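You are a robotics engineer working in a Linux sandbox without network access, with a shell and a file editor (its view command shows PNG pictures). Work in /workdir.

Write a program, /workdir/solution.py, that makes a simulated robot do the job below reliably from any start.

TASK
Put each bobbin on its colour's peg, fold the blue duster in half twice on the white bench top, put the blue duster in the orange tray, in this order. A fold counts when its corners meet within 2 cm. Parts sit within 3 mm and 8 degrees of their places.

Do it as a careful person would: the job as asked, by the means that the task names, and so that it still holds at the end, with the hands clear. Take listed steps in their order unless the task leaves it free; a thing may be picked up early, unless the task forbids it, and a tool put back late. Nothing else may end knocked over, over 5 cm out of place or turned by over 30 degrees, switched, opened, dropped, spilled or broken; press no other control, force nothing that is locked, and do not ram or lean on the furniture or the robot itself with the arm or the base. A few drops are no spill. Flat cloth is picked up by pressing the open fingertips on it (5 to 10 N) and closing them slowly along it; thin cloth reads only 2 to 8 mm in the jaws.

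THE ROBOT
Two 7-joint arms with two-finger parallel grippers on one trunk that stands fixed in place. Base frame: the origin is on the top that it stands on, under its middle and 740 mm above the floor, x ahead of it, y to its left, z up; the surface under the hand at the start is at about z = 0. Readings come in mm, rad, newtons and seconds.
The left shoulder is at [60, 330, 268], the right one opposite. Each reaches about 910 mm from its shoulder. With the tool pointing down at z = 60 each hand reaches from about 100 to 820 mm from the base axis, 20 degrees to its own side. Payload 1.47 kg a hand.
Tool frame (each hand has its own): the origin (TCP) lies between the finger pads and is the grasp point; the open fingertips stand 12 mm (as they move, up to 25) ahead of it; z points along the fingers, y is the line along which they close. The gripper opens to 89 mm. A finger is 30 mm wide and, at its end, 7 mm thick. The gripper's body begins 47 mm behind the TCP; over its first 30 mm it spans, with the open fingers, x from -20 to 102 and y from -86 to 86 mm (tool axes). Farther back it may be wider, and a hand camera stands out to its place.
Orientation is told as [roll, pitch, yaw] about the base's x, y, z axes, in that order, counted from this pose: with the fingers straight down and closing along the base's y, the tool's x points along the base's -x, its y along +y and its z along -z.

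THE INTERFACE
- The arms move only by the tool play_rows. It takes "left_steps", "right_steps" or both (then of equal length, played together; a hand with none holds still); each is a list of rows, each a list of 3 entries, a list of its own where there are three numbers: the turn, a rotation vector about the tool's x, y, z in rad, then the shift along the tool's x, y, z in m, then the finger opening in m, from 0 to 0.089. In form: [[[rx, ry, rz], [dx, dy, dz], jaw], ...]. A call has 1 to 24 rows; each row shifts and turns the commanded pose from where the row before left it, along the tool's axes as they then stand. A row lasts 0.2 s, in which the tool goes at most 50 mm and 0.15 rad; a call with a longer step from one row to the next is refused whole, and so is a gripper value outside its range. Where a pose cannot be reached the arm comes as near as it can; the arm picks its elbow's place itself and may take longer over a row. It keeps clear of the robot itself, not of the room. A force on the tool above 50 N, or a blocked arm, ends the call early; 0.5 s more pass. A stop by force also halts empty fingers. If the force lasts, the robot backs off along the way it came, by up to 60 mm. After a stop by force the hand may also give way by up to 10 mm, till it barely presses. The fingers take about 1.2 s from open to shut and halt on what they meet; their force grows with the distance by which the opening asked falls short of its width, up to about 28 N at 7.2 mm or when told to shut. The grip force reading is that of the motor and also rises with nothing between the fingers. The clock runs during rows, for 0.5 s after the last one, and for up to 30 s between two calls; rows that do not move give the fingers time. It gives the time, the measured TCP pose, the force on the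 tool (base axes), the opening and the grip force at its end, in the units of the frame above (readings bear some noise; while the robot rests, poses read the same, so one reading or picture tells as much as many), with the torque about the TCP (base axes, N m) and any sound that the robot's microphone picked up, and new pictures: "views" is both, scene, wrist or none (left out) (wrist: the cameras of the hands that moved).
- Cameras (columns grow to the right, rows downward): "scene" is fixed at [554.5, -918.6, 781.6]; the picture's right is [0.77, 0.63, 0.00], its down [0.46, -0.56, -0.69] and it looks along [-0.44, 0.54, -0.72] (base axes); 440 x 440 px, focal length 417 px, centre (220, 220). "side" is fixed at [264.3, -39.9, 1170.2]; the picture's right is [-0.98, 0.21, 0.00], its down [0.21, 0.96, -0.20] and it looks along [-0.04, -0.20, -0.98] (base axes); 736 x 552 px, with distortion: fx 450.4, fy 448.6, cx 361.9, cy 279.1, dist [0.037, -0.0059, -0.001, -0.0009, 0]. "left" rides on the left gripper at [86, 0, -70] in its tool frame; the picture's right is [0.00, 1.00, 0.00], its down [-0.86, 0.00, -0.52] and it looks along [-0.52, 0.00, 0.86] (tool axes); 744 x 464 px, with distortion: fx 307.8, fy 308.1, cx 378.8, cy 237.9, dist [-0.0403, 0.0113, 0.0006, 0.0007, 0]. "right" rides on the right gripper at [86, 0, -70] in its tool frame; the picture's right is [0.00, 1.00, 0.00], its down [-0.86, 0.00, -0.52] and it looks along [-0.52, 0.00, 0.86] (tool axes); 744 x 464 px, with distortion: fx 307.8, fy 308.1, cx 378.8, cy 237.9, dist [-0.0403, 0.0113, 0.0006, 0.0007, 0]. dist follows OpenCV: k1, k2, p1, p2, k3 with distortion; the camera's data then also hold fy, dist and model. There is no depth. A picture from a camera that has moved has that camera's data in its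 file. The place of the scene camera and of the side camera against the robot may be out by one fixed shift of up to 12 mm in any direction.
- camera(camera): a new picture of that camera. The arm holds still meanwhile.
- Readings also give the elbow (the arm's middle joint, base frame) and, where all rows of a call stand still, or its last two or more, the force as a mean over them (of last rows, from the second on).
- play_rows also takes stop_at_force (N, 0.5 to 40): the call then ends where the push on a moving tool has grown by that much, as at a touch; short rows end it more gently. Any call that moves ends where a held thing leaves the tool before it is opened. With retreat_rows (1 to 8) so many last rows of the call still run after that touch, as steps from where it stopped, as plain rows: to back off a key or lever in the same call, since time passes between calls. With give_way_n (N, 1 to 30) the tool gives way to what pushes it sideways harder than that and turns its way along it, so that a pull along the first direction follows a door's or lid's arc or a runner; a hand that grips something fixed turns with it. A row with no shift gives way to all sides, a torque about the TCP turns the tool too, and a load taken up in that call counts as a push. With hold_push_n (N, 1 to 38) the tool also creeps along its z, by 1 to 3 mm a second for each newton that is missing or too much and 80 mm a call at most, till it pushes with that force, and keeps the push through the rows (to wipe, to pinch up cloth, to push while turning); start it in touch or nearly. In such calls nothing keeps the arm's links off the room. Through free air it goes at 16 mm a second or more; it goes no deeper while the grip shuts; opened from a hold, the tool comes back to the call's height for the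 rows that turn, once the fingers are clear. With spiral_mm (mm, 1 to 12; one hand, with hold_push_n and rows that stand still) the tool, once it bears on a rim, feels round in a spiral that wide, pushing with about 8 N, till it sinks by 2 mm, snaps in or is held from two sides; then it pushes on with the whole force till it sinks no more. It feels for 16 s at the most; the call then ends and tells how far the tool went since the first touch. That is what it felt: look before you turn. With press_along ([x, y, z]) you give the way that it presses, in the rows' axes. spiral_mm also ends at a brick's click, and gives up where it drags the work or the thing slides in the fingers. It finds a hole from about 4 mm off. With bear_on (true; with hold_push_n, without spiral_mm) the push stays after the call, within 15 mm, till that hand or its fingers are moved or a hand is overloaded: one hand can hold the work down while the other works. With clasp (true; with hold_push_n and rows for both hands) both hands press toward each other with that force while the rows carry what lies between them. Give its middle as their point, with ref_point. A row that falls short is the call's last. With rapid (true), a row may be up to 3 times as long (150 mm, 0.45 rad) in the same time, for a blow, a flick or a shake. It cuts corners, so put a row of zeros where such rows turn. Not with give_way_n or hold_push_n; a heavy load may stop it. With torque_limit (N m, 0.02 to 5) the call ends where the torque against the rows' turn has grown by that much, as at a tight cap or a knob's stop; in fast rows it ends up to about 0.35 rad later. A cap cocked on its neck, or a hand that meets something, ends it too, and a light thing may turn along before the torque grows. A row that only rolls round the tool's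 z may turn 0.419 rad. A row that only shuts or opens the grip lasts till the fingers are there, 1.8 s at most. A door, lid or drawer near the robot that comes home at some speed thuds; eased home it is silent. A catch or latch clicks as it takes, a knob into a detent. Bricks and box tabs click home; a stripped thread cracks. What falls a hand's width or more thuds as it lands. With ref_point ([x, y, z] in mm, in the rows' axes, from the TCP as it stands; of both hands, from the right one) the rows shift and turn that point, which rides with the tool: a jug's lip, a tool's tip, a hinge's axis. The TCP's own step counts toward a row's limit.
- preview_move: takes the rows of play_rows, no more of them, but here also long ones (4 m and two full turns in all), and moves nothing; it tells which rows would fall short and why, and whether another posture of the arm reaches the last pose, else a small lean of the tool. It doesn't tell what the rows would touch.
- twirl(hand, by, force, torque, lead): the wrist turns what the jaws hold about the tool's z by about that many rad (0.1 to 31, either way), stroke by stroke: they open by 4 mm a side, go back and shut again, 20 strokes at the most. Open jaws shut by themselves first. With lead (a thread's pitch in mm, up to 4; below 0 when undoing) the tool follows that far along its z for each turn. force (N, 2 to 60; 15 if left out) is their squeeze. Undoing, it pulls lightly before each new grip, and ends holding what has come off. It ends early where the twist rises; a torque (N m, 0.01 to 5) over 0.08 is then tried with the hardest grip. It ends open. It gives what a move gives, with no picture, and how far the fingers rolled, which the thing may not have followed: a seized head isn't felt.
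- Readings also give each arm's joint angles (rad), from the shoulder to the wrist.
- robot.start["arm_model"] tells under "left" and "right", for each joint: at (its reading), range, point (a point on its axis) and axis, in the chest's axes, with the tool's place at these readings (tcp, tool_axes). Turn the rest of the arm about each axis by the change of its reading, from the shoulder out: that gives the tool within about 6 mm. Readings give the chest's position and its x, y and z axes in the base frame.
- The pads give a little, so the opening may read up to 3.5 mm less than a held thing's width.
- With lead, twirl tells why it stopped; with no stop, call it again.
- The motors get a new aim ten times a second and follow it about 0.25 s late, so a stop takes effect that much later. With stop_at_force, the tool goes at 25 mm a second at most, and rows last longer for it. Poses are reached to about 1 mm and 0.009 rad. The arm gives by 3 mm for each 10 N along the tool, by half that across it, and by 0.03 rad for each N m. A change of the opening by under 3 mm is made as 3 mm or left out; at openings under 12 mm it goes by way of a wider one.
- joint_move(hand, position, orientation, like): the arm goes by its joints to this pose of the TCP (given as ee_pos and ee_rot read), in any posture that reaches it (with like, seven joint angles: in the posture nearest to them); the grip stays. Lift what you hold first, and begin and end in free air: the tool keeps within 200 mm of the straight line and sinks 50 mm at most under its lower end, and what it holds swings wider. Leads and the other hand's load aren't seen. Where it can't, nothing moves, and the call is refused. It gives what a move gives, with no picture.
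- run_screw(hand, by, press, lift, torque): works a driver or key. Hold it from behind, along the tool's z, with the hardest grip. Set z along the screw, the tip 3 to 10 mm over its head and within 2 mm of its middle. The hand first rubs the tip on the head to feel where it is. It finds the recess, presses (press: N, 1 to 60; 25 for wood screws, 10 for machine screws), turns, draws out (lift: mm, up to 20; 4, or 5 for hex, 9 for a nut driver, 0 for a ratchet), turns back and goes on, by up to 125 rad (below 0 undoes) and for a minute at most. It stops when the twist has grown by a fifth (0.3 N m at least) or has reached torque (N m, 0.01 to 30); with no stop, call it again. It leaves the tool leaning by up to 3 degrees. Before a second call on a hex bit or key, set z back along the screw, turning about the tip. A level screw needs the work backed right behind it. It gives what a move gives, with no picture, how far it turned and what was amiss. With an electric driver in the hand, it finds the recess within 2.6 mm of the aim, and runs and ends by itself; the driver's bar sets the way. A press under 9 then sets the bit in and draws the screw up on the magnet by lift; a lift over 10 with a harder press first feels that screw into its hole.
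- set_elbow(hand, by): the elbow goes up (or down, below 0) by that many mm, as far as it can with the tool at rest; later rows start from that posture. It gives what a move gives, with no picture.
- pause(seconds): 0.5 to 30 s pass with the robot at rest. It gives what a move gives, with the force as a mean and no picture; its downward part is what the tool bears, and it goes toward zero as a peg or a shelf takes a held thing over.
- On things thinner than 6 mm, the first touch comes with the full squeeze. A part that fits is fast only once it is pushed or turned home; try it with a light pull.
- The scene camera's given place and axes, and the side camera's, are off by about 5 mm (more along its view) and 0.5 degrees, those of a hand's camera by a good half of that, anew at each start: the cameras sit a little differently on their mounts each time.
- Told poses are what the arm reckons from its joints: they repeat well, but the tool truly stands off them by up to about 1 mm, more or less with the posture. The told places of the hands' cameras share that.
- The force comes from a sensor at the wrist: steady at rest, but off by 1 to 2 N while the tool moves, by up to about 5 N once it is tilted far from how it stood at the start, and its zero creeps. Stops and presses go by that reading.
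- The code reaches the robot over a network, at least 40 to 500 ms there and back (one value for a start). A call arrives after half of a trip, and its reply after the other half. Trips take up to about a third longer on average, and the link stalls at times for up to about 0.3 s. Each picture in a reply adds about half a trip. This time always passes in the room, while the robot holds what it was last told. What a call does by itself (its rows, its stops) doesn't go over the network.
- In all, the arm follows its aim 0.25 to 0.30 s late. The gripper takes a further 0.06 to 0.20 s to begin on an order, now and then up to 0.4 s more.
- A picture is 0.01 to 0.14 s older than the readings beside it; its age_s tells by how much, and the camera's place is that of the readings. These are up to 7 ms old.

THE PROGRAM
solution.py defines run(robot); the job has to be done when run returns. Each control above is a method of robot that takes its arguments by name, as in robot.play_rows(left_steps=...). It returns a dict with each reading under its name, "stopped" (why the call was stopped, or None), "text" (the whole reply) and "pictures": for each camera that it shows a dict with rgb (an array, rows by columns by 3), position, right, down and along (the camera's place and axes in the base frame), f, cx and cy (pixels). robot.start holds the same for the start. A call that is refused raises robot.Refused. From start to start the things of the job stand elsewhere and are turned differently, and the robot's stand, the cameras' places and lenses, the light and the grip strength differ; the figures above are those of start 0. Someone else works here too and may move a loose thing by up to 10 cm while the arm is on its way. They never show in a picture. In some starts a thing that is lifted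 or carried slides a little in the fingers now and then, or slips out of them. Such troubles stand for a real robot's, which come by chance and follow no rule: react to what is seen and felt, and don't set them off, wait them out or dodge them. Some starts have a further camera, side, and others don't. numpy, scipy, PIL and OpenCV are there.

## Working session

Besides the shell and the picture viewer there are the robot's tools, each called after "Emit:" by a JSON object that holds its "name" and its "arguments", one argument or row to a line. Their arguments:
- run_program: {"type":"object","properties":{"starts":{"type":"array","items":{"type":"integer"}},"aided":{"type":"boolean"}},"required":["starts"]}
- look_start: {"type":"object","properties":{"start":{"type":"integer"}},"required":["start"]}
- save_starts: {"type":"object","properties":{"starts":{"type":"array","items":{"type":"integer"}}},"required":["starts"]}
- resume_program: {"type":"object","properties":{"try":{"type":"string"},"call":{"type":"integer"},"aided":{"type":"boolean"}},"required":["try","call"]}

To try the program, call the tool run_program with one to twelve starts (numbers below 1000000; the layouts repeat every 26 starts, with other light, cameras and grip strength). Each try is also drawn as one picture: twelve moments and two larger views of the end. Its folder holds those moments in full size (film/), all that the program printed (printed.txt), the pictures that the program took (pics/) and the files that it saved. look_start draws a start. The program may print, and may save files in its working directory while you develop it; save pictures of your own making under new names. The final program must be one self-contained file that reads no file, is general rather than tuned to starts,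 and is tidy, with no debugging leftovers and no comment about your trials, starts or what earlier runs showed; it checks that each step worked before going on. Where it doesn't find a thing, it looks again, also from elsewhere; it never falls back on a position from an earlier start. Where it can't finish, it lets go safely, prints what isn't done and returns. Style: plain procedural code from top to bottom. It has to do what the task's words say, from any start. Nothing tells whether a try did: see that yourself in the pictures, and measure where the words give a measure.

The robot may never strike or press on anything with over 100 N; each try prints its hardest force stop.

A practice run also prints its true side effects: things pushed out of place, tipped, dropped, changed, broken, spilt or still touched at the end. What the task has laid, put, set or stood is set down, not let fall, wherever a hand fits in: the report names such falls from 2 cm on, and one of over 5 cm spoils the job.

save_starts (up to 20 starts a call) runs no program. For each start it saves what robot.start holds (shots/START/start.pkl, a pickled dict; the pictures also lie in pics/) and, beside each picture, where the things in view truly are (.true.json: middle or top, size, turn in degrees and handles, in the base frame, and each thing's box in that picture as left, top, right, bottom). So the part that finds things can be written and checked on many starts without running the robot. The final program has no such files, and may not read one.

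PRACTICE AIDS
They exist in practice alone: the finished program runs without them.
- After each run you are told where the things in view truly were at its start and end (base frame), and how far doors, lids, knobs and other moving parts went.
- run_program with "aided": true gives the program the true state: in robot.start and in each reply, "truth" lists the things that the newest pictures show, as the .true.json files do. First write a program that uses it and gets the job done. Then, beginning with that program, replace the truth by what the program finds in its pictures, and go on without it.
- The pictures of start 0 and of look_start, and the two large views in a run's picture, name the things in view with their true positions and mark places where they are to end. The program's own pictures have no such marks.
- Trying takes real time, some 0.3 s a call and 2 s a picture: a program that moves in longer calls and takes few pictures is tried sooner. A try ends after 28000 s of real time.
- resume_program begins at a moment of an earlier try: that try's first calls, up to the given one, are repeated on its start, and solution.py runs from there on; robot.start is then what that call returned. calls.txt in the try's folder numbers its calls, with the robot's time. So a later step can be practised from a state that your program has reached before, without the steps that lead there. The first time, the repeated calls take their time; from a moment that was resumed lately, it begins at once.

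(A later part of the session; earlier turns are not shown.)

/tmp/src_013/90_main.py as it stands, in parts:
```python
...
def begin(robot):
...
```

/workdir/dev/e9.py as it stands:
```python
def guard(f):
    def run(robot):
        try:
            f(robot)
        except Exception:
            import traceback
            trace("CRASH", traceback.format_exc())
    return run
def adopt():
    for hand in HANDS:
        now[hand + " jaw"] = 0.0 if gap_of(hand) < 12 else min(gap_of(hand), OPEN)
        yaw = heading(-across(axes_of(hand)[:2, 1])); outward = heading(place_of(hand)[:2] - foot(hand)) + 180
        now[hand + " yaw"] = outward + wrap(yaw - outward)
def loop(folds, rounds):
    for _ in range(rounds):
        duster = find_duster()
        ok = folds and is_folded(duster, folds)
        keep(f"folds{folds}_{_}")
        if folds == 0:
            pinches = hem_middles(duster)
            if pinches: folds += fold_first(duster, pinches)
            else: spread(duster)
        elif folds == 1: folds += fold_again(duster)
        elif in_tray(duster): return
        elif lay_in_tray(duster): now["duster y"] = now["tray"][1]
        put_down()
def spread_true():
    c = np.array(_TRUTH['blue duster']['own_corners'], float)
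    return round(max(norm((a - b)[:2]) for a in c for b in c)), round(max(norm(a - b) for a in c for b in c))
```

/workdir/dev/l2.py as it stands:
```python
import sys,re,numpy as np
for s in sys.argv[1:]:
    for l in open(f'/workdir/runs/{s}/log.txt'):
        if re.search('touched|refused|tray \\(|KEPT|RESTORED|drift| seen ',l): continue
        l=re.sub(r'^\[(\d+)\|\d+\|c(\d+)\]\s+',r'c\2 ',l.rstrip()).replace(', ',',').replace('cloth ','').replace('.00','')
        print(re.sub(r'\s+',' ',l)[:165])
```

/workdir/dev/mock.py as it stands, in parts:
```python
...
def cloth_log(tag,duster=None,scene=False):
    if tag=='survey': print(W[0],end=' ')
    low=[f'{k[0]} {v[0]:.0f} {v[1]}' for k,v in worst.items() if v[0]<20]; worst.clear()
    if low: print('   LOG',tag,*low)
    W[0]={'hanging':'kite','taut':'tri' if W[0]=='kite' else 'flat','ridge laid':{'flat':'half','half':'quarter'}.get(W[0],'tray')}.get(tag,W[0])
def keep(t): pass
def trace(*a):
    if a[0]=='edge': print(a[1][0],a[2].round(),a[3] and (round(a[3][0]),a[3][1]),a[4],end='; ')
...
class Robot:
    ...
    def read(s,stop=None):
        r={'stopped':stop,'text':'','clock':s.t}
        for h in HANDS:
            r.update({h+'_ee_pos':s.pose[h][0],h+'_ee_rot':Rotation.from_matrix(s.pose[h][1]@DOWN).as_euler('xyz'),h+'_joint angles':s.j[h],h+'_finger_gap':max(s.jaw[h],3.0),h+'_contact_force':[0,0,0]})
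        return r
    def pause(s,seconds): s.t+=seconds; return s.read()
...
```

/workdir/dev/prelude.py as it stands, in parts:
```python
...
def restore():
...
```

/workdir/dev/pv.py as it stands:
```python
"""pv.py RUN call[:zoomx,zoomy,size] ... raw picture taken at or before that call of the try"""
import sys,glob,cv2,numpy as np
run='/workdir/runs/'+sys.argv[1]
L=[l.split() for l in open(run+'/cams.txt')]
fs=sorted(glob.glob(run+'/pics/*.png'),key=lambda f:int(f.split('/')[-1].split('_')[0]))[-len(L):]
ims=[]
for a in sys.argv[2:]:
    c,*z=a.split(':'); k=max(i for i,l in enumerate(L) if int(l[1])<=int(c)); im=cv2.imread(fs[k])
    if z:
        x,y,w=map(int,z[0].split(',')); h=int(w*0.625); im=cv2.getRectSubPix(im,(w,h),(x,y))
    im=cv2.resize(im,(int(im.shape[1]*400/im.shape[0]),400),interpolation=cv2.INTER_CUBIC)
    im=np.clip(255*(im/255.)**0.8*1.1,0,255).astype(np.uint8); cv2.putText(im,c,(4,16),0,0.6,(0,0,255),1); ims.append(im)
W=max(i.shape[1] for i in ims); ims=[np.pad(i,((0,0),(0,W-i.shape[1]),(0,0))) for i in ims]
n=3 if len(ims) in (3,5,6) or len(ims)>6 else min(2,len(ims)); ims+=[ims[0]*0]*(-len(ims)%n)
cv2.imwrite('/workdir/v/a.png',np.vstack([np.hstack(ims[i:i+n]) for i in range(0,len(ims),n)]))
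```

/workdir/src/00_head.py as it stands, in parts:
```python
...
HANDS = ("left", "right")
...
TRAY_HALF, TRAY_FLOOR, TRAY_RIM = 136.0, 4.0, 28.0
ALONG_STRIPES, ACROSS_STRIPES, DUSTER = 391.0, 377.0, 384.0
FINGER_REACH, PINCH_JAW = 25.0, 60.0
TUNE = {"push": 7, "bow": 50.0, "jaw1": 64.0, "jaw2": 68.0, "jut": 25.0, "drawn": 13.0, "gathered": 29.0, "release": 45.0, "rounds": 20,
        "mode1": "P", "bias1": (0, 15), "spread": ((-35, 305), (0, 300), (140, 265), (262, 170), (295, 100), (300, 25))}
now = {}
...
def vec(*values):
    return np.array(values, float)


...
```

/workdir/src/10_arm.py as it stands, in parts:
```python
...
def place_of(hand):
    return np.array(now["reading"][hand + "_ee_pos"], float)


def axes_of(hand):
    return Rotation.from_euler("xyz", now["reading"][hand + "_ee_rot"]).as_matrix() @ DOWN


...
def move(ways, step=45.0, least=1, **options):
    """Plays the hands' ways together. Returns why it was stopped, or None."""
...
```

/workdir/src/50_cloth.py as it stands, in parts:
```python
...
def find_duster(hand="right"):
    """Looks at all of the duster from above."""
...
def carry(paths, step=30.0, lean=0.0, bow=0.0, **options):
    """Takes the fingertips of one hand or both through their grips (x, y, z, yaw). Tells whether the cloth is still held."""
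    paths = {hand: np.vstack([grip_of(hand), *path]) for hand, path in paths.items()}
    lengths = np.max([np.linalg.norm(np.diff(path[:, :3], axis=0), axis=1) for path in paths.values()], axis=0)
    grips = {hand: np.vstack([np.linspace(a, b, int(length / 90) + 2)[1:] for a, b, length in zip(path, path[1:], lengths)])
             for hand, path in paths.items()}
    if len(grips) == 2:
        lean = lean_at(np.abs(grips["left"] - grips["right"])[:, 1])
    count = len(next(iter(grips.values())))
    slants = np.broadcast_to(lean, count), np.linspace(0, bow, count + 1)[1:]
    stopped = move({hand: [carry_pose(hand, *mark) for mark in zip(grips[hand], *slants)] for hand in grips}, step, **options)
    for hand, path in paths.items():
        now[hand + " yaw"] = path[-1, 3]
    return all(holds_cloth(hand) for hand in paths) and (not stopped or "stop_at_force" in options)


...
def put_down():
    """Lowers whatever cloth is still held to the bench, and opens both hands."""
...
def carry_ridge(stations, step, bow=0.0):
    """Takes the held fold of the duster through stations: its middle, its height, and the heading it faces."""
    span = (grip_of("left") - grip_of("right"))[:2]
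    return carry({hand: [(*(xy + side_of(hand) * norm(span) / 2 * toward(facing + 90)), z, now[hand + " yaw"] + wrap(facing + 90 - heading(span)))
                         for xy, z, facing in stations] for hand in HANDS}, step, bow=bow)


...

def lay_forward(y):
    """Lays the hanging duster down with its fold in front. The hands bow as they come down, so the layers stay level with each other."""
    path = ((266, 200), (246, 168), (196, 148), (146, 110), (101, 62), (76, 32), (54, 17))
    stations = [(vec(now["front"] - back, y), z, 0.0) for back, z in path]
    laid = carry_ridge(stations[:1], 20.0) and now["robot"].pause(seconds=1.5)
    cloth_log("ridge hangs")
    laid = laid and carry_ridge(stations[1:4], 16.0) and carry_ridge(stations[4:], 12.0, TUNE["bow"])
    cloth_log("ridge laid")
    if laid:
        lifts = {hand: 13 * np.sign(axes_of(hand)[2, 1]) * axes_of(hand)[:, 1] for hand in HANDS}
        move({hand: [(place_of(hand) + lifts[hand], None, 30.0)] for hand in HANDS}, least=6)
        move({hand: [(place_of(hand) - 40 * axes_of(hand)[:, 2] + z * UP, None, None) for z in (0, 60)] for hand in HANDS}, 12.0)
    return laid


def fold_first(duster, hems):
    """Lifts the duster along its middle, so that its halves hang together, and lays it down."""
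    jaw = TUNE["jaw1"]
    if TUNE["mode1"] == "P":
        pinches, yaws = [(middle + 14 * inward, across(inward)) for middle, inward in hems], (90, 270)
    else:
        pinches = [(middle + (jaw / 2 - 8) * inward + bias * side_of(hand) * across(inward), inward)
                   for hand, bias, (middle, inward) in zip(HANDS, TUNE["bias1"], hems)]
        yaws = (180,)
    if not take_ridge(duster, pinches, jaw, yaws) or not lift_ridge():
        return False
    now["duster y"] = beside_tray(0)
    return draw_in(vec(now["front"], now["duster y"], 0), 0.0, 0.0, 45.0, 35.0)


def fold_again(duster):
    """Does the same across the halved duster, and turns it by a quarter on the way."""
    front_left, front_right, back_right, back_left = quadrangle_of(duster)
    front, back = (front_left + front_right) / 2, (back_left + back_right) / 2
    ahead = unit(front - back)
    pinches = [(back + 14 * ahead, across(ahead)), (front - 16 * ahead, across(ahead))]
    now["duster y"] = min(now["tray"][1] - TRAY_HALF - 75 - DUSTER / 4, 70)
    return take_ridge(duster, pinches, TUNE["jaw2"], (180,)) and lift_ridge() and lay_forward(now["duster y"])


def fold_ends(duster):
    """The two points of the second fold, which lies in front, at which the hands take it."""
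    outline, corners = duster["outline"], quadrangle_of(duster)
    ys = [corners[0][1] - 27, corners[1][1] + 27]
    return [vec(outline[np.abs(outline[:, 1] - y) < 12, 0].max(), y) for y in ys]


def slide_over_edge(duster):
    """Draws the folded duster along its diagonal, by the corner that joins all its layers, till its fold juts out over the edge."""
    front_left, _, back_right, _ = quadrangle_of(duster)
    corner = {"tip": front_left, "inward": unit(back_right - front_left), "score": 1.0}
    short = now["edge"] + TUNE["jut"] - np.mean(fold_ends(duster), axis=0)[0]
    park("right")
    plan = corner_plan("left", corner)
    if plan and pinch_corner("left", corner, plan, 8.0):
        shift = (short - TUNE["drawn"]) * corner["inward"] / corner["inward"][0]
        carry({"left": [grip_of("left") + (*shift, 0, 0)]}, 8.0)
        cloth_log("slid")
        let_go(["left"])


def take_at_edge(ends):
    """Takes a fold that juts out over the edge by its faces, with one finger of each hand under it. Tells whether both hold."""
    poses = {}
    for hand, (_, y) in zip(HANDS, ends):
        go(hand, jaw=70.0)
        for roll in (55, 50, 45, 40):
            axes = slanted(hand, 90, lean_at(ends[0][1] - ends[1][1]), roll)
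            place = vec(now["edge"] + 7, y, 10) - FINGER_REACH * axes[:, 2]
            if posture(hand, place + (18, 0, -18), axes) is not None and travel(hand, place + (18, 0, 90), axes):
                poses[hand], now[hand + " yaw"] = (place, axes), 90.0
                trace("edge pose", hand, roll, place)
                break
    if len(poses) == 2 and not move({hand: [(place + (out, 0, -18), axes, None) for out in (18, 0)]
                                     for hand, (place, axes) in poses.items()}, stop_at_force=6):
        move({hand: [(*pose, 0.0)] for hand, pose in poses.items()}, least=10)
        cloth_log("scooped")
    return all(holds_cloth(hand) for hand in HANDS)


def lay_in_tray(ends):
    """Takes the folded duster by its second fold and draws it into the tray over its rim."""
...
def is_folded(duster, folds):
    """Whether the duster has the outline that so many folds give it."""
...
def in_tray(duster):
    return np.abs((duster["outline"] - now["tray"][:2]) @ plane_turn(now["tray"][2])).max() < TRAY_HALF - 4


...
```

```bash
cd /workdir && python3 dev/pv.py 033_start6 18:370,130,420 23 43:370,130,420 55 74:370,170,420
```

```text
(no output)
```

View /workdir/v/a.png

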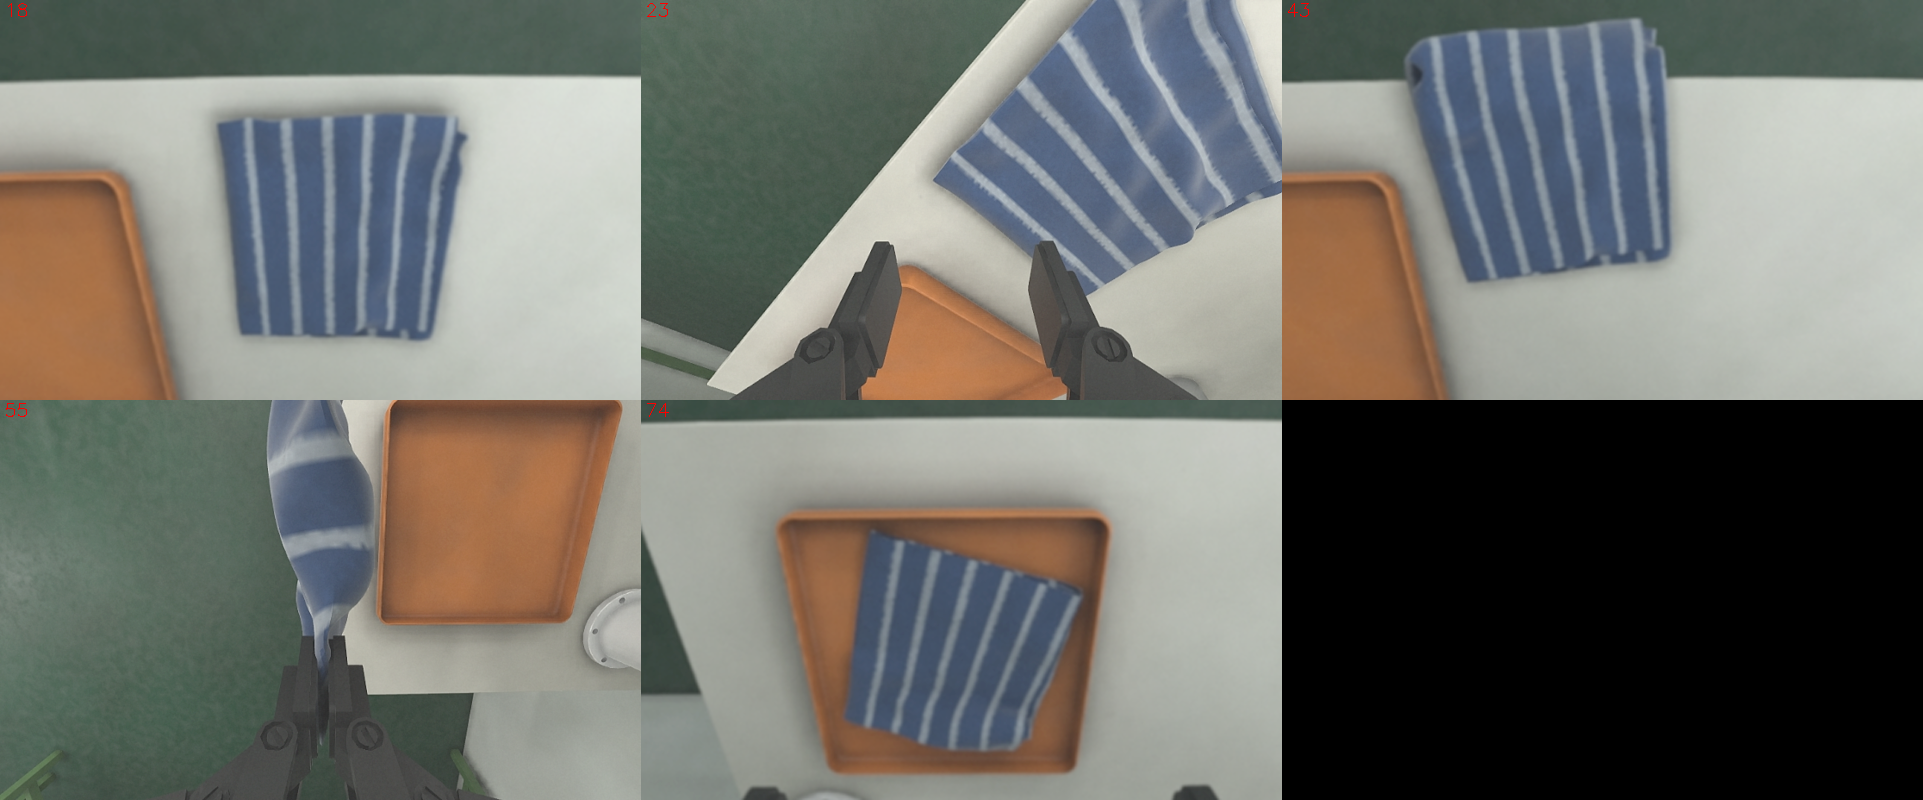

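```bash
cd /workdir && cp -r src dev/src_033 && python3 - <<'EOF'
import re
p='src/50_cloth.py'; s=open(p).read()
def sub(a,b):
    global s
    assert s.count(a)==1,(s.count(a),a); s=s.replace(a,b)
a=s.index('def slide_over_edge'); b=s.index('def take_at_edge'); s=s[:a]+s[b:]
a=s.index('def lay_forward'); b=s.index('def fold_first')
s=s[:a]+'''def lay_forward(y):
    """Lays the hanging duster down, and draws it on till its fold just juts out over the edge.

    The hands bow as they come down, which keeps the layers level with each other.
    """
    path = ((276, 200), (256, 168), (206, 148), (156, 110), (116, 62), (86, 32), (56, 15), (TUNE["stop"], 11))
    stations = [(vec(now["edge"] - back, y), z, 0.0) for back, z in path]
    laid = carry_ridge(stations[:1], 20.0) and now["robot"].pause(seconds=1.5)
    cloth_log("ridge hangs")
    laid = laid and carry_ridge(stations[1:4], 16.0) and carry_ridge(stations[4:7], 12.0, (17, 34, 50))
    cloth_log("ridge down")
    laid = laid and carry_ridge(stations[7:], 10.0, 50)
    cloth_log("ridge laid")
    if laid:
        lifts = {hand: 13 * np.sign(axes_of(hand)[2, 1]) * axes_of(hand)[:, 1] for hand in HANDS}
        move({hand: [(place_of(hand) + lifts[hand], None, 30.0)] for hand in HANDS}, least=6)
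        move({hand: [(place_of(hand) + shift, None, None) for shift in ((15, 0, 0), (45, 0, 0), (45, 0, 80))] for hand in HANDS}, 10.0)
    return laid


'''+s[b:]
sub("slants = np.broadcast_to(lean, count), np.linspace(0, bow, count + 1)[1:]","slants = np.broadcast_to(lean, count), np.broadcast_to(bow, count)")
sub('''min(now["tray"][1] - TRAY_HALF - 75 - DUSTER / 4, 70)''','''min(now["tray"][1] - TRAY_HALF - 30 - DUSTER / 4, 70)''')
sub("for roll in (55, 50, 45, 40):","for roll in (50, 45, 40):")
open(p,'w').write(s)
p='src/00_head.py'; s=open(p).read()
sub('"bow": 50.0,','"stop": 6.0,'); sub('"jut": 25.0, "drawn": 13.0, ','')
open(p,'w').write(s)
EOF
cat > dev/x13.py <<'EOF'
@guard
def run(robot):
    begin(robot); restore(); adopt()
    now["duster y"] = -87; now["edge"] = 510.5
    lay_forward(-87); put_down()
    d = find_duster(); is_folded(d, 2); trace("SPREAD", spread_true()); trace("ends", now["edge"], fold_ends(d)); keep("jut")
    lay_in_tray(fold_ends(d)); put_down(); now["duster y"] = now["tray"][1]
    d = find_duster(); is_folded(d, 2); trace("SPREAD", spread_true(), in_tray(d))
EOF
python3 build.py dev/e9.py dev/x13.py runs/020_start6/state_folds1_1.pkl
```

```text
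runs/020_start6/state_folds1_1.pkl call [('295', '496.1', 'joint_move'), ('296', '496.3', 'camera')]
1843 lines
```

Emit:
{"name": "resume_program", "arguments": {
  "try": "020_start6",
  "call": 323,
  "aided": true
}}

```text
start 6: the program ran to its end; ended at 656 s after 54 calls; force stops 0; side effects: none; picture: runs/034_start6/film.png
truly, at the start (base frame, mm): bobbin holder middle [65.0, -575.0, 24.0], turned -81.0 degrees; red wire bobbin middle [318.0, -352.0, 23.0], turned 164.0 degrees; white wire bobbin middle [199.0, -453.0, 23.0], turned 115.0 degrees; green wire bobbin middle [412.0, -632.0, 23.0], turned 101.0 degrees; blue wire bobbin middle [197.0, -535.0, 23.0], turned -91.0 degrees; black wire bobbin middle [240.0, -322.0, 23.0], turned -150.0 degrees; yellow wire bobbin middle [413.0, -450.0, 23.0], turned 79.0 degrees; blue duster middle [370.0, -168.0, 22.0], its own corners [[358.0, -209.0, 1.0], [272.0, -123.0, 1.0], [432.0, -167.0, 1.0], [373.0, -247.0, 14.0]], 21% lying open; white bench top top [160.0, -210.0, 0.0], turned 90.0 degrees; cloth tray top [310.0, 175.0, 4.0], turned 90.0 degrees; orange tray middle [310.0, 175.0, 14.0], turned 90.0 degrees
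truly, at the end (base frame, mm): bobbin holder middle [65.0, -575.0, 24.0], turned -80.0 degrees; red wire bobbin middle [20.0, -514.0, 33.0], turned 66.0 degrees; white wire bobbin middle [32.0, -581.0, 33.0], turned 56.0 degrees; green wire bobbin middle [43.0, -647.0, 33.0], turned 54.0 degrees; blue wire bobbin middle [87.0, -502.0, 33.0], turned -115.0 degrees; black wire bobbin middle [99.0, -570.0, 33.0], turned 113.0 degrees; yellow wire bobbin middle [110.0, -637.0, 33.0], turned 20.0 degrees; blue duster middle [324.0, 178.0, 8.0], its own corners [[420.0, 87.0, 23.0], [407.0, 86.0, 5.0], [419.0, 90.0, 15.0], [417.0, 84.0, 13.0]], 26% lying open; white bench top top [160.0, -210.0, 0.0], turned 90.0 degrees; cloth tray top [310.0, 175.0, 4.0], turned 90.0 degrees; orange tray middle [310.0, 175.0, 14.0], turned 90.0 degrees
```

```bash
cd /workdir && python3 dev/l2.py 034_start6; cat runs/034_start6/cams.txt | tr '\n' ';'
```

```text
c3 ridge hangs ((236,-183,38),(215,-181,43),(227,-192,38),(227,-193,47)) 0.06 top 232 l=[234,-8,199]/3.5 r=[234,-167,201]/4.4
c6 ridge down ((305,-188,1),(299,-178,14),(289,-185,4),(297,-188,8)) 0.25 top 37 l=[454,-8,14]/3.5 r=[455,-165,16]/4.4
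c8 ridge laid ((353,-186,1),(348,-177,14),(337,-184,5),(346,-187,9)) 0.25 top 40 l=[504,-9,11]/3.5 r=[505,-165,12]/4.4
c22 survey ((353,-186,1),(348,-177,14),(337,-183,5),(345,-187,8)) 0.27 top 18
c22 outline 2 ((534,3),(537,-185),(337,-185),(339,6)) [188. 199.8 191.1 195.2] 1.07
c22 SPREAD (16,17)
c22 ends 510.55 ([537.5 -24.4],[ 540.5 -158.4])
c25 edge pose left 40 [533.1 -18.4 28.6]
c29 edge pose right 50 [ 536.1 -164.5 25.6]
c32 scooped ((355,-187,1),(352,-177,14),(341,-183,6),(348,-187,9)) 0.25 top 26 l=[518,-24,10]/4.8 r=[518,-157,11]/4.4
c35 tray again [311.5 178.5 0. ] [313. 178.5 0. ]
c38 ridge hangs ((481,82,64),(465,88,67),(473,84,56),(473,84,63)) 0.04 top 260 l=[479,244,236]/4.8 r=[479,111,236]/4.0
c41 ridge laid ((425,88,23),(413,87,5),(424,91,15),(422,85,13)) 0.22 top 44 l=[260,244,17]/4.8 r=[260,113,21]/4.8
c54 survey ((420,87,23),(407,86,5),(419,90,15),(417,84,13)) 0.26 top 23
c54 outline 2 ((416,277),(413,85),(215,87),(218,270)) [191.7 198.5 183.3 198.4] 1.07
c54 SPREAD (13,22) True
1 3 scene 3.5 4.4;2 6 scene 3.5 4.4;3 8 scene 3.5 4.4;4 22 right 88.4 88.9;5 32 scene 4.8 4.4;6 35 left 4.8 4.0;7 38 scene 4.8 4.0;8 41 scene 4.8 4.8;9 54 right 88.4 88.4;
```

```bash
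cd /workdir && cat src/30_bobbins.py; python3 dev/l2.py 013_start41 | head -70
```

```text
# ---------------------------------------------------------------- looking about

def side_of(hand):
    return 1 if hand == "left" else -1


def rise(hand, height):
    if place_of(hand)[2] < height - 5:
        go(hand, at(place_of(hand), height))


def park(hand):
    """Takes an empty hand out of the way, high over its own side of the bench."""
    rise(hand, 110)
    for azimuth, height in ((20, 400), (45, 400), (0, 450)):
        azimuth *= side_of(hand)
        if travel(hand, at(foot(hand) + 340 * toward(azimuth), height), pointing(azimuth + 180)):
            return


def lookouts(hand):
    """Views of the bench from high up, from one place after another."""
    rise(hand, 110)
    for azimuth, reach, height, pitch in ((20, 380, 380, 12), (75, 380, 380, 12), (-35, 380, 380, 12),
                                          (-65, 380, 330, 0), (0, 300, 280, -5), (50, 450, 280, 5), (100, 300, 300, 0)):
        azimuth *= side_of(hand)
        if travel(hand, at(foot(hand) + reach * toward(azimuth), height), pointing(azimuth + 180, pitch)):
            yield look(hand)


def look_at(hand, xy, distance, turn=0.0, aside=0.0):
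    """A view of a place on the bench, with the camera turned from its outer side by about that much; or None."""
    for lean, twist in itertools.product((0.0, 15.0, 30.0), (1.0, 0.6)):
        yaw = heading(xy - foot(hand)) + 180 + turn * twist
        axes = pointing(yaw, 22 - lean)
        sight = unit(axes @ vec(-0.39, 0, 0.92))
        place = at(xy + aside * across(toward(yaw)), 0) - distance * sight - axes @ vec(86, 0, -70)
        place[2] = max(place[2], HOVER)
        if travel(hand, place, axes):
            return look(hand)
    return None


def survey():
    """Finds the bench's front edge and the holder, and picks the hand for the bobbins."""
    for hand in HANDS:
        park(hand)
    for hand in HANDS[::-1]:
        views = []
        for view in lookouts(hand):
            views.append(view)
            front, length = max((bench_edge(v, 0, 1, (300, -900), (750, 900)) for v in views), key=lambda e: e[1])
            view["holder"] = search_holder(view, foot(hand) - (200, 520), foot(hand) + (420, 520), cell=4.0)
            pose, colours, score = max((v["holder"] for v in views), key=lambda h: h[2])
            trace("survey", hand, front, length, view["holder"])
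            if len(views) >= 3 and length > 250 and score > 0.5:
                now.update({"front": front - 8, "holder": pose, "colours": colours, "survey": views})
                return min(HANDS, key=lambda h: norm(foot(h) - pose[:2]))
        park(hand)
    raise GiveUp("the bobbin holder is not in sight")


def track_holder(view):
    """Brings the holder's pose up to date from a view; tells whether it was seen."""
    pose, count = fit_holder(view, now["holder"], (3.0, 1.5))
    if count < 110:
        rough, _, score = search_holder(view, now["holder"][:2] - 130, now["holder"][:2] + 130, now["colours"], now["seated"])
        other, other_count = fit_holder(view, rough)
        if score > 0.3 and other_count > count + 10:
            pose, count = other, other_count
    trace("holder", pose, count)
    if count >= 60:
        now["holder"] = vec(*pose[:2], now["holder"][2] + wrap(pose[2] - now["holder"][2]))
    return count >= 60


def find_holder(hand):
    views = (look_at(hand, now["holder"][:2], distance) for distance in (280, 380))
    if not any(view and track_holder(view) for view in itertools.chain(views, lookouts(hand))):
        raise GiveUp("the bobbin holder is lost from sight")


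def calibrate_on_holder(hand):
    """Measures how the hand's camera sits on its mount."""
    for _ in range(3):
        views, poses = [], []
        for distance, turn, aside in ((260, -85, 40), (200, 0, 0), (260, 85, 40)):
            view = look_at(hand, now["holder"][:2], distance, turn, aside)
            if view and track_holder(view):
                views.append(view)
                poses.append(now["holder"])
        if len(views) > 1 and np.ptp(poses, axis=0).max() < 16:
            correction, pose, spread = calibrate(views, poses)
            trace("calibration", correction, pose, spread)
            if spread < 1.2:
                now[hand + " camera"], now["holder"] = correction, pose
                return
        find_holder(hand)


# ---------------------------------------------------------------- bobbins

def peg_of(colour):
    return peg_places(now["holder"])[now["colours"].index(colour)]


def loose_bobbin(view, colour, low, high):
    """The foot (x, y, z) of an upright bobbin on the bench or the holder's plate, with its score; or None."""
    found = []
    for level in (0.0, PLATE_TOP):
        seen = see_bobbin(view, colour, low, high, level + BOBBIN_HEIGHT)
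        if seen and level_at(seen[0]) == level and seen[1] > (0.38 if on_holder(seen[0], 25) else 0.1):
            found.append((at(seen[0], level), seen[1]))
    return max(found, key=lambda f: f[1], default=None)


def bobbin_anywhere(views, colour):
    found = (loose_bobbin(view, colour, (-200, -900), (now["front"], 900)) for view in views)
    return max((f for f in found if f), key=lambda f: f[1], default=(None,))[0]


def obstacles_for(colour):
    loose = [(spot[:2], BOBBIN_RADIUS) for c, spot in now["spots"].items() if c != colour and spot is not None]
    return loose + [(peg_of(c), BOBBIN_RADIUS if c in now["seated"] else BORE_RADIUS) for c in COLOURS]


def finger_room(xy, axes, obstacles):
    """Room beside the open fingers, and under the camera if that hangs low, at a grip on a bobbin."""
    parts = [xy + side * 38 * axes[:2, 1] for side in (-1, 1)]
    if (axes @ vec(102, 0, -47))[2] < 12:
        parts.append(xy + (axes @ vec(95, 0, -55))[:2])
    return min([norm(part - spot) - radius for part in parts for spot, radius in obstacles] + [32.0])


def hover_posture(hand, place, axes):
    """A posture at hover height from which the hand can sink to a pose; or None."""
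    other = other_balls(hand)
    low = posture(hand, place, axes, other)
    high = None if low is None else inverse(hand, at(place, HOVER), axes, low)
    return high if high is not None and clearance(hand, high, other) > 8 else None


def approaches(hand, spot, pitch, obstacles=()):
    """Tool poses and hover postures for taking or setting an upright bobbin, the best first."""
    outward = heading(spot[:2] - foot(hand)) + 180
    merits = {turn: finger_room(spot[:2], pointing(outward + turn, pitch), obstacles) for turn in range(-150, 151, 15)}
    for turn in sorted(merits, key=lambda t: 0.06 * abs(t) - merits[t]):
        place, axes = spot + GRIP_HEIGHT * UP, pointing(outward + turn, pitch)
        joints = hover_posture(hand, place, axes) if merits[turn] > 12 else None
        if joints is not None:
            yield place, axes, joints


def hover_over(hand, choices):
    """Goes over the first of the poses to which the hand can then sink."""
    for place, axes, joints in itertools.islice(choices, 4):
        if travel(hand, at(place, HOVER), axes, joints, HOVER - 10) and reachable(hand, [(place, axes, None)]):
            return True
        if now["reading"]["stopped"] and gap_of(hand) < 30:
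            break
    return False


def holds_bobbin(hand):
    return 33 < gap_of(hand) < 44 and now[hand + " jaw"] == 0


def low_way(hand, colour):
    """Marks that take a gripped bobbin toward its peg just over the bench, as far as the way is free."""
    start, axes, obstacles = place_of(hand) + SKIM * UP, axes_of(hand), obstacles_for(colour)
    ways = []
    for aside in (0, 20, -20, 40, -40, 60, -60):
        direction, joints, end = toward(heading(peg_of(colour) - start[:2]) + aside), joints_of(hand), start
        for place in start + np.arange(12, 500, 12)[:, None] * at(direction, 0):
            joints = inverse(hand, place, axes, joints)
            lifted = None if joints is None else inverse(hand, at(place, HOVER), axes, joints)
            if (lifted is None or not unfolded(lifted) or clearance(hand, joints) < 15 or on_holder(place[:2], 45)
                    or room_at(place[:2]) < 30 or finger_room(place[:2], axes, obstacles) < 16
                    or min(norm(place[:2] - spot) - radius for spot, radius in obstacles) < BOBBIN_RADIUS + 12):
                break
            end = min(end, place, key=lambda p: norm(p[:2] - peg_of(colour)))
        ways.append([(start, axes, None), (end, axes, None)])
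    return min(ways, key=lambda way: norm(way[-1][0][:2] - peg_of(colour)))


def grip_and_lift(hand, place, axes, colour=None):
    """Sinks round a bobbin, grips it and comes up again; one bound for its peg stays low while it can. Tells whether it is held."""
    if not go(hand, place, axes, 60.0, stop_at_force=10):
        go(hand, jaw=0.0)
    if holds_bobbin(hand) and colour:
        way = low_way(hand, colour)
        trace("skim", way[0][0], way[1][0], norm(way[1][0][:2] - peg_of(colour)))
        move({hand: way}, step=20.0, least=2)
        now["spots"][colour] = at(place_of(hand), level_at(place_of(hand)[:2]))
    if not holds_bobbin(hand):
        go(hand, jaw=60.0)
    go(hand, at(place_of(hand), HOVER), axes, step=20.0)
    trace("lifted", gap_of(hand))
    return holds_bobbin(hand)


def take_bobbin(hand, colour):
    """From the hover, looks at an upright bobbin twice on the way down and takes it. Tells whether it is held."""
    axes = axes_of(hand)
    for tolerance in (14.0, 4.0):
        spot = now["spots"][colour]
        seen = loose_bobbin(look(hand), colour, spot[:2] - 15, spot[:2] + 15)
        trace("take", colour, spot, seen)
        if seen is None or norm(seen[0] - spot) > tolerance:
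            rise(hand, HOVER + 60)
            seen = loose_bobbin(look(hand), colour, spot[:2] - 150, spot[:2] + 150)
            now["spots"][colour] = seen and seen[0]
            return False
        now["spots"][colour] = seen[0]
        if tolerance > 5:
            go(hand, seen[0] + (BOBBIN_HEIGHT + 34) * UP, axes, 60.0)
    return grip_and_lift(hand, now["spots"][colour] + GRIP_HEIGHT * UP, axes, colour)


def release_bobbin(hand, opening=53.0):
    go(hand, jaw=opening)
    rise(hand, HOVER)


def seat_bobbin(hand, colour, pitch):
    """Carries the held bobbin to its peg and lowers it to the plate. Tells whether it got down."""
    for _ in range(4):
        if not holds_bobbin(hand) or not hover_over(hand, approaches(hand, at(peg_of(colour), PLATE_TOP), pitch)):
            return False
        planned, axes = peg_of(colour), axes_of(hand)
        if not track_holder(look(hand)):
            find_holder(hand)
        elif norm(peg_of(colour) - planned) < 12 and holds_bobbin(hand):
            aimed = peg_of(colour)
            go(hand, at(aimed, PEG_TOP + GRIP_HEIGHT + 18), axes)
            if track_holder(look(hand)) and norm(peg_of(colour) - aimed) < 3 and holds_bobbin(hand):
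                seat = at(peg_of(colour), PLATE_TOP + GRIP_HEIGHT)
                truth_log("over peg", colour)
                move({hand: [(seat + (PEG_TOP - PLATE_TOP + 12) * UP, axes, None), (seat - 2 * UP, axes, None)]},
                     step=5.0, stop_at_force=8)
                trace("lowered", place_of(hand) - seat, now["reading"][hand + "_contact_force"])
                if 15 < place_of(hand)[2] - seat[2] < PEG_TOP - PLATE_TOP + 3 and holds_bobbin(hand):
                    go(hand, least=3, hold_push_n=8, spiral_mm=5, press_along=(axes.T @ -UP).tolist())
                    trace("spiral", place_of(hand) - seat)
                short = place_of(hand)[2] - seat[2]
                if short < 15 and holds_bobbin(hand):
                    return True
                if short > PEG_TOP - PLATE_TOP - 8:
                    rise(hand, HOVER)
                    return False
            rise(hand, HOVER)
    return False


def free_spots(hand, colour):
    """Bare places within easy reach of a hand, the roomiest first."""
    xy = grid((100, -800), (now["front"], 800), 25.0).reshape(-1, 2)
    room = np.min([room_at(xy)] + [np.linalg.norm(xy - spot, axis=1) - radius for spot, radius in obstacles_for(colour)], axis=0)
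    merit = np.minimum(room, 110) - 0.15 * np.abs(np.linalg.norm(xy - foot(hand), axis=1) - 330)
    return [xy[i] for i in np.argsort(-merit)[:150] if room[i] > 45 and not on_holder(xy[i], 40)]


def set_down(hand, colour, choices):
    """Stands the held bobbin on the bench, by the first of the poses that can be reached."""
    if holds_bobbin(hand) and hover_over(hand, choices) and holds_bobbin(hand):
        go(hand, at(place_of(hand), GRIP_HEIGHT + 25))
        go(hand, at(place_of(hand), 22), step=4.0, stop_at_force=4)
        now["spots"][colour] = at(place_of(hand), 0)
        release_bobbin(hand, 70.0)
    elif holds_bobbin(hand):
        raise GiveUp(f"there is no place to set the {colour} bobbin down")
    else:
        go(hand, jaw=60.0)
        now["spots"][colour] = None


def helping_hands(hand):
    """The hand and then the other one, with the idle one out of the way."""
    yield hand
    park(hand)
    yield other_hand(hand)


def shift_bobbin(hand, colour):
    """Moves an awkwardly placed bobbin, with either hand, to where the given hand reaches it easily."""
    for helper in helping_hands(hand):
        for pitch in (0, -10, 15, -22, 30):
            if hover_over(helper, approaches(helper, now["spots"][colour], pitch, obstacles_for(colour))):
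                if take_bobbin(helper, colour):
                    set_down(helper, colour, (choice for xy in free_spots(hand, colour)[::3]
                                              for choice in approaches(helper, at(xy, 0), pitch, obstacles_for(colour))))
                if helper != hand:
                    park(helper)
                return


def upright_poses(helper, hand, colour, pitch):
    """Poses with room for a hand that leans far over while it stands a bobbin up."""
    obstacles = obstacles_for(colour)
    for xy in free_spots(hand, colour)[::2]:
        for turn in (0, -30, 30, -60, 60, -90, 90):
            axes = pointing(heading(xy - foot(helper)) + 180 + turn, pitch)
            behind = [xy - distance * unit(axes[:2, 2]) for distance in (55, 100, 150)]
            if all(norm(p - spot) > radius + 88 for p in behind for spot, radius in obstacles) and room_at(behind[0]) > 60:
                joints = hover_posture(helper, at(xy, 26), axes)
                if joints is not None:
                    yield at(xy, 26), axes, joints
                    break


def stand_up(hand, colour, pose):
    """Takes a bobbin that lies on its side by its winding, tips it upright and sets it down."""
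    obstacles = obstacles_for(colour)
    for helper in helping_hands(hand):
        for pitch, flip in itertools.product((-8, 5, -16), (0, 180)):
            place, axes = at(pose, level_at(pose[:2]) + 31), pointing(pose[2] + flip, pitch)
            joints = hover_posture(helper, place, axes) if finger_room(pose[:2], axes, obstacles) > 9 else None
            if joints is None or not hover_over(helper, iter([(place, axes, joints)])):
                continue
            go(helper, jaw=60.0)
            seen = see_lying_bobbin(look(helper), colour, pose[:2] - 20, pose[:2] + 20, obstacles)
            trace("stand up", colour, pose, seen)
            if seen is not None and abs(wrap(2 * (seen[2] - pose[2]))) < 60:
                axes = pointing(pose[2] + flip + wrap(2 * (seen[2] - pose[2])) / 2, pitch)
                place = at(seen, place[2]) - 10 * axes[:, 2] * (1, 1, 0)
                go(helper, at(place, 75), axes)
                if grip_and_lift(helper, place, axes):
                    set_down(helper, colour, upright_poses(helper, hand, colour, min(pitch + 72, 66)))
            if helper != hand:
                park(helper)
            return


def search_bobbin(hand, colour):
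    """Looks all over the bench for a bobbin, and sets it upright if it lies on its side."""
    go(hand, jaw=OPEN)
    for view in lookouts(hand):
        now["spots"][colour] = bobbin_anywhere([view], colour)
        if now["spots"][colour] is not None:
            return
        pose = see_lying_bobbin(view, colour, (-200, -900), (now["front"], 900), obstacles_for(colour))
        if pose is not None:
            stand_up(hand, colour, pose)
            return


def is_seated(view, colour):
    top = PLATE_TOP + BOBBIN_HEIGHT
    seen = see_bobbin(view, colour, peg_of(colour) - 10, peg_of(colour) + 10, top)
    trace("seated", colour, seen, peg_of(colour))
    return seen is not None and norm(seen[0] - peg_of(colour)) < 5


def put_bobbin(hand, colour):
    """One attempt at getting a bobbin onto its peg, or into a better place for that."""
    spot, obstacles = now["spots"][colour], obstacles_for(colour)
    if spot is None or (spot[2] > 0 and norm(spot[:2] - peg_of(colour)) < 10):
        view = look_at(hand, peg_of(colour), 220) if spot is not None else None
        if view and track_holder(view) and is_seated(view, colour):
            now["seated"].append(colour)
        else:
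            search_bobbin(hand, colour)
        return
    pitches = sorted((0, -8, -15, -22, -26, 15), key=lambda p: now["failed"].count((colour, p)))
    pitches = (p for p in pitches if any(approaches(hand, at(peg_of(colour), PLATE_TOP), p)))
    pitch = next((p for p in pitches if any(approaches(hand, spot, p, obstacles))), None)
    trace("bobbin", colour, spot, "pitch", pitch)
    if pitch is None or now["failed"].count((colour, pitch)) > 1:
        shift_bobbin(hand, colour)
        now["failed"] = [entry for entry in now["failed"] if entry[0] != colour]
    elif not hover_over(hand, approaches(hand, spot, pitch, obstacles)):
        now["failed"].append((colour, pitch))
    elif take_bobbin(hand, colour):
        spot = now["spots"][colour]
        if seat_bobbin(hand, colour, pitch):
            release_bobbin(hand)
            now["spots"][colour] = at(peg_of(colour), PLATE_TOP)
            if is_seated(look(hand), colour):
                now["seated"].append(colour)
        else:
            now["failed"] += [(colour, pitch)] * holds_bobbin(hand)
            set_down(hand, colour, approaches(hand, spot, pitch, obstacles))


def turn_of(hand, colour):
    """Pegs close to the arm come first, as the hand leans over the others there; then the bobbins nearest the holder."""
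    spot = now["spots"][colour]
    return min(norm(peg_of(colour) - foot(hand)), 165), np.inf if spot is None else norm(spot[:2] - now["holder"][:2])


def put_bobbins(hand):
    calibrate_on_holder(hand)
    views = [{**view, **corrected(view["told"], now[hand + " camera"])} for view in now.pop("survey")]
    now["spots"] = {colour: bobbin_anywhere(views, colour) for colour in COLOURS}
    map_room(views)
    trace("spots", now["spots"])
    for colour in sorted(COLOURS, key=lambda c: turn_of(hand, c)) * 3:
        for _ in range(5):
            if colour not in now["seated"]:
                put_bobbin(hand, colour)
    missing = [colour for colour in COLOURS if colour not in now["seated"]]
    if missing:
        raise GiveUp("these bobbins are not on their pegs: " + ", ".join(missing))
TUNE {'jaw': 44.0,'low': 6.0,'unroll': 0.8,'jaw2': 60.0,'rounds': 8,'heaps': 2,'slack': 50}
c4 survey right 505.50 846 ([ 34. -168. 177.],(red,white,green,blue,black,yellow),0.71)
c6 survey right 505.50 846 ([ 450. -536. 84.],(yellow,white,green,red,black,blue),0.21)
c9 survey right 505.50 846 ([ 30. -176. 177.],(red,white,green,blue,black,yellow),0.70)
c15 holder [ 32.6 -172.7 177.2] 188
c18 holder [ 35.8 -176.1 177.2] 318
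c20 holder [ 38.4 -172.3 177.2] 337
c20 calibration [ 0.2 -3.1 -1.3 -0. 0. -0.1] [ 35.4 -172.4 177.3] 0.08
c20 spots {red: [ 448.8 -150.9 0. ],yellow: [ 370.5 -435. 0. ],green: [ 462.1 -497.3 0. ],blue: [ 261. -433. 0.],white: [ 346.8 -174.7 0. ],black: [ 282.6 -312. 0. ]
c20 bobbin black [ 282.6 -312. 0. ] pitch -22
c23 take black [ 282.6 -312. 0. ] ([ 282.5 -311.8 0. ],0.90)
c25 take black [ 282.5 -311.8 0. ] ([ 282.2 -312. 0. ],0.84)
c27 skim [ 282.1 -312.1 53.4] [ 212. -246.5 53.4] 182.62
c29 lifted 39.90
c33 holder [ 35.4 -172.3 177.3] 269
c35 holder [ 35.6 -172. 177.3] 278
c35 truth over peg (34,-205,88) 0 peg [ 34. -205.9] H (37,-172,24) 177
c36 lowered [ 1. -0.5 0.8] (0.30,0,-2.70)
c39 seated black ([ 33.7 -206. ],0.50) [ 34. -205.9]
c39 bobbin blue [ 261. -433. 0.] pitch -22
c45 take blue [ 261. -433. 0.] ([ 260.5 -432.9 0. ],0.94)
c47 take blue [ 260.5 -432.9 0. ] ([ 260.5 -432.8 0. ],0.85)
c49 skim [ 260.9 -432.4 52.6] [ 238.5 -351.4 52.6] 197.27
c51 STOPPED play_rows stopped in row 4 (right hand): the held thing left the tool; the commanded pose is now the measured one (379.10,446.60,400) (-0.30,0.10,0.40) (
c51 lifted 7.60
c51 bobbin blue [ 238.7 -351.7 0. ] pitch -22
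c54 take blue [ 238.7 -351.7 0. ] None
c61 bobbin blue [ 217.5 -354. 0. ] pitch -22
c64 take blue [ 217.5 -354. 0. ] ([ 236.1 -344. 0. ],0.24)
c66 bobbin blue [ 232.1 -334.3 0. ] pitch -22
c69 take blue [ 232.1 -334.3 0. ] None
c71 bobbin yellow [ 370.5 -435. 0. ] pitch -15
c74 take yellow [ 370.5 -435. 0. ] ([ 370.2 -435. 0. ],0.94)
c76 take yellow [ 370.2 -435. 0. ] ([ 369.6 -434.9 0. ],0.97)
c78 skim [ 369.4 -434.8 53.5] [245.8 -96.7 53.5] 299.11
c80 lifted 40.70
c85 holder [ 35.5 -172.2 177.3] 303
c87 holder [ 35.3 -171.9 177.3] 300
c87 truth over peg (-34,-202,89) 0 peg [ -34.2 -202.7] H (37,-172,24) 177
c88 lowered [ 0.3 -0.7 35.9] (-0.80,0.50,-3)
c89 STOPPED play_rows stopped in row 3 (right hand): it sank and bears again,or is held from two sides; the commanded pose is now t (379.10,446.60,400) (-0.20,0,0.60
c89 spiral [ 2. -1.1 0.5]
c92 seated yellow ([ -34. -202.6],0.94) [ -34.2 -202.7]
c92 bobbin white [ 346.8 -174.7 0. ] pitch -8
c96 take white [ 346.8 -174.7 0. ] ([ 347.5 -174.6 0. ],0.98)
c98 take white [ 347.5 -174.6 0. ] ([ 347.8 -174.8 0. ],0.96)
c100 skim [ 347.2 -175. 52.8] [197.3 -99.2 52.8] 164.97
c102 lifted 40.70
c105 holder [ 35.2 -172.2 177.3] 255
c107 holder [ 35.3 -172.2 177.3] 242
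c107 truth over peg (37,-137,88) 1 peg [ 36.9 -138.3] H (37,-172,24) 177
c108 lowered [-0.1 0.4 35.2] (0.50,0,-2)
c109 STOPPED play_rows stopped in row 3 (right hand): it sank and bears again,or is held from two sides; the commanded pose is now t (379.10,446.60,400) (-0.10,0.20,
c109 spiral [ 0.4 -1.2 -0.1]
c112 seated white ([ 36.5 -138.7],0.95) [ 36.9 -138.3]
c112 bobbin red [ 448.8 -150.9 0. ] pitch -8
c116 take red [ 448.8 -150.9 0. ] ([ 449.3 -150.6 0. ],0.94)
c118 take red [ 449.3 -150.6 0. ] ([ 449.4 -150.6 0. ],0.94)
c120 skim [ 449.2 -150.1 52.5] [ 209.3 -144.1 52.5] 104.51
c122 lifted 40.30
c125 holder [ 35.2 -172.4 177.3] 195
c127 holder [ 35. -172.3 177.3] 181
c127 truth over peg (106,-141,90) 0 peg [ 104.5 -141.5] H (37,-172,24) 177
c128 lowered [ 0.2 0.6 35.4] (0.50,0.30,-2.20)
c129 STOPPED play_rows stopped in row 3 (right hand): it sank and bears again,or is held from two sides; the commanded pose is now t (379.10,446.50,400) (-0.10,0.20,
c129 spiral [ 1.7 -0.6 -0.1]
c132 seated red ([ 105.5 -141.4],0.97) [ 104.5 -141.5]
c132 bobbin green [ 462.1 -497.3 0. ] pitch 0
c136 take green [ 462.1 -497.3 0. ] ([ 461.7 -497.7 0. ],0.91)
c138 take green [ 461.7 -497.7 0. ] ([ 461.6 -498.1 0. ],0.91)
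```

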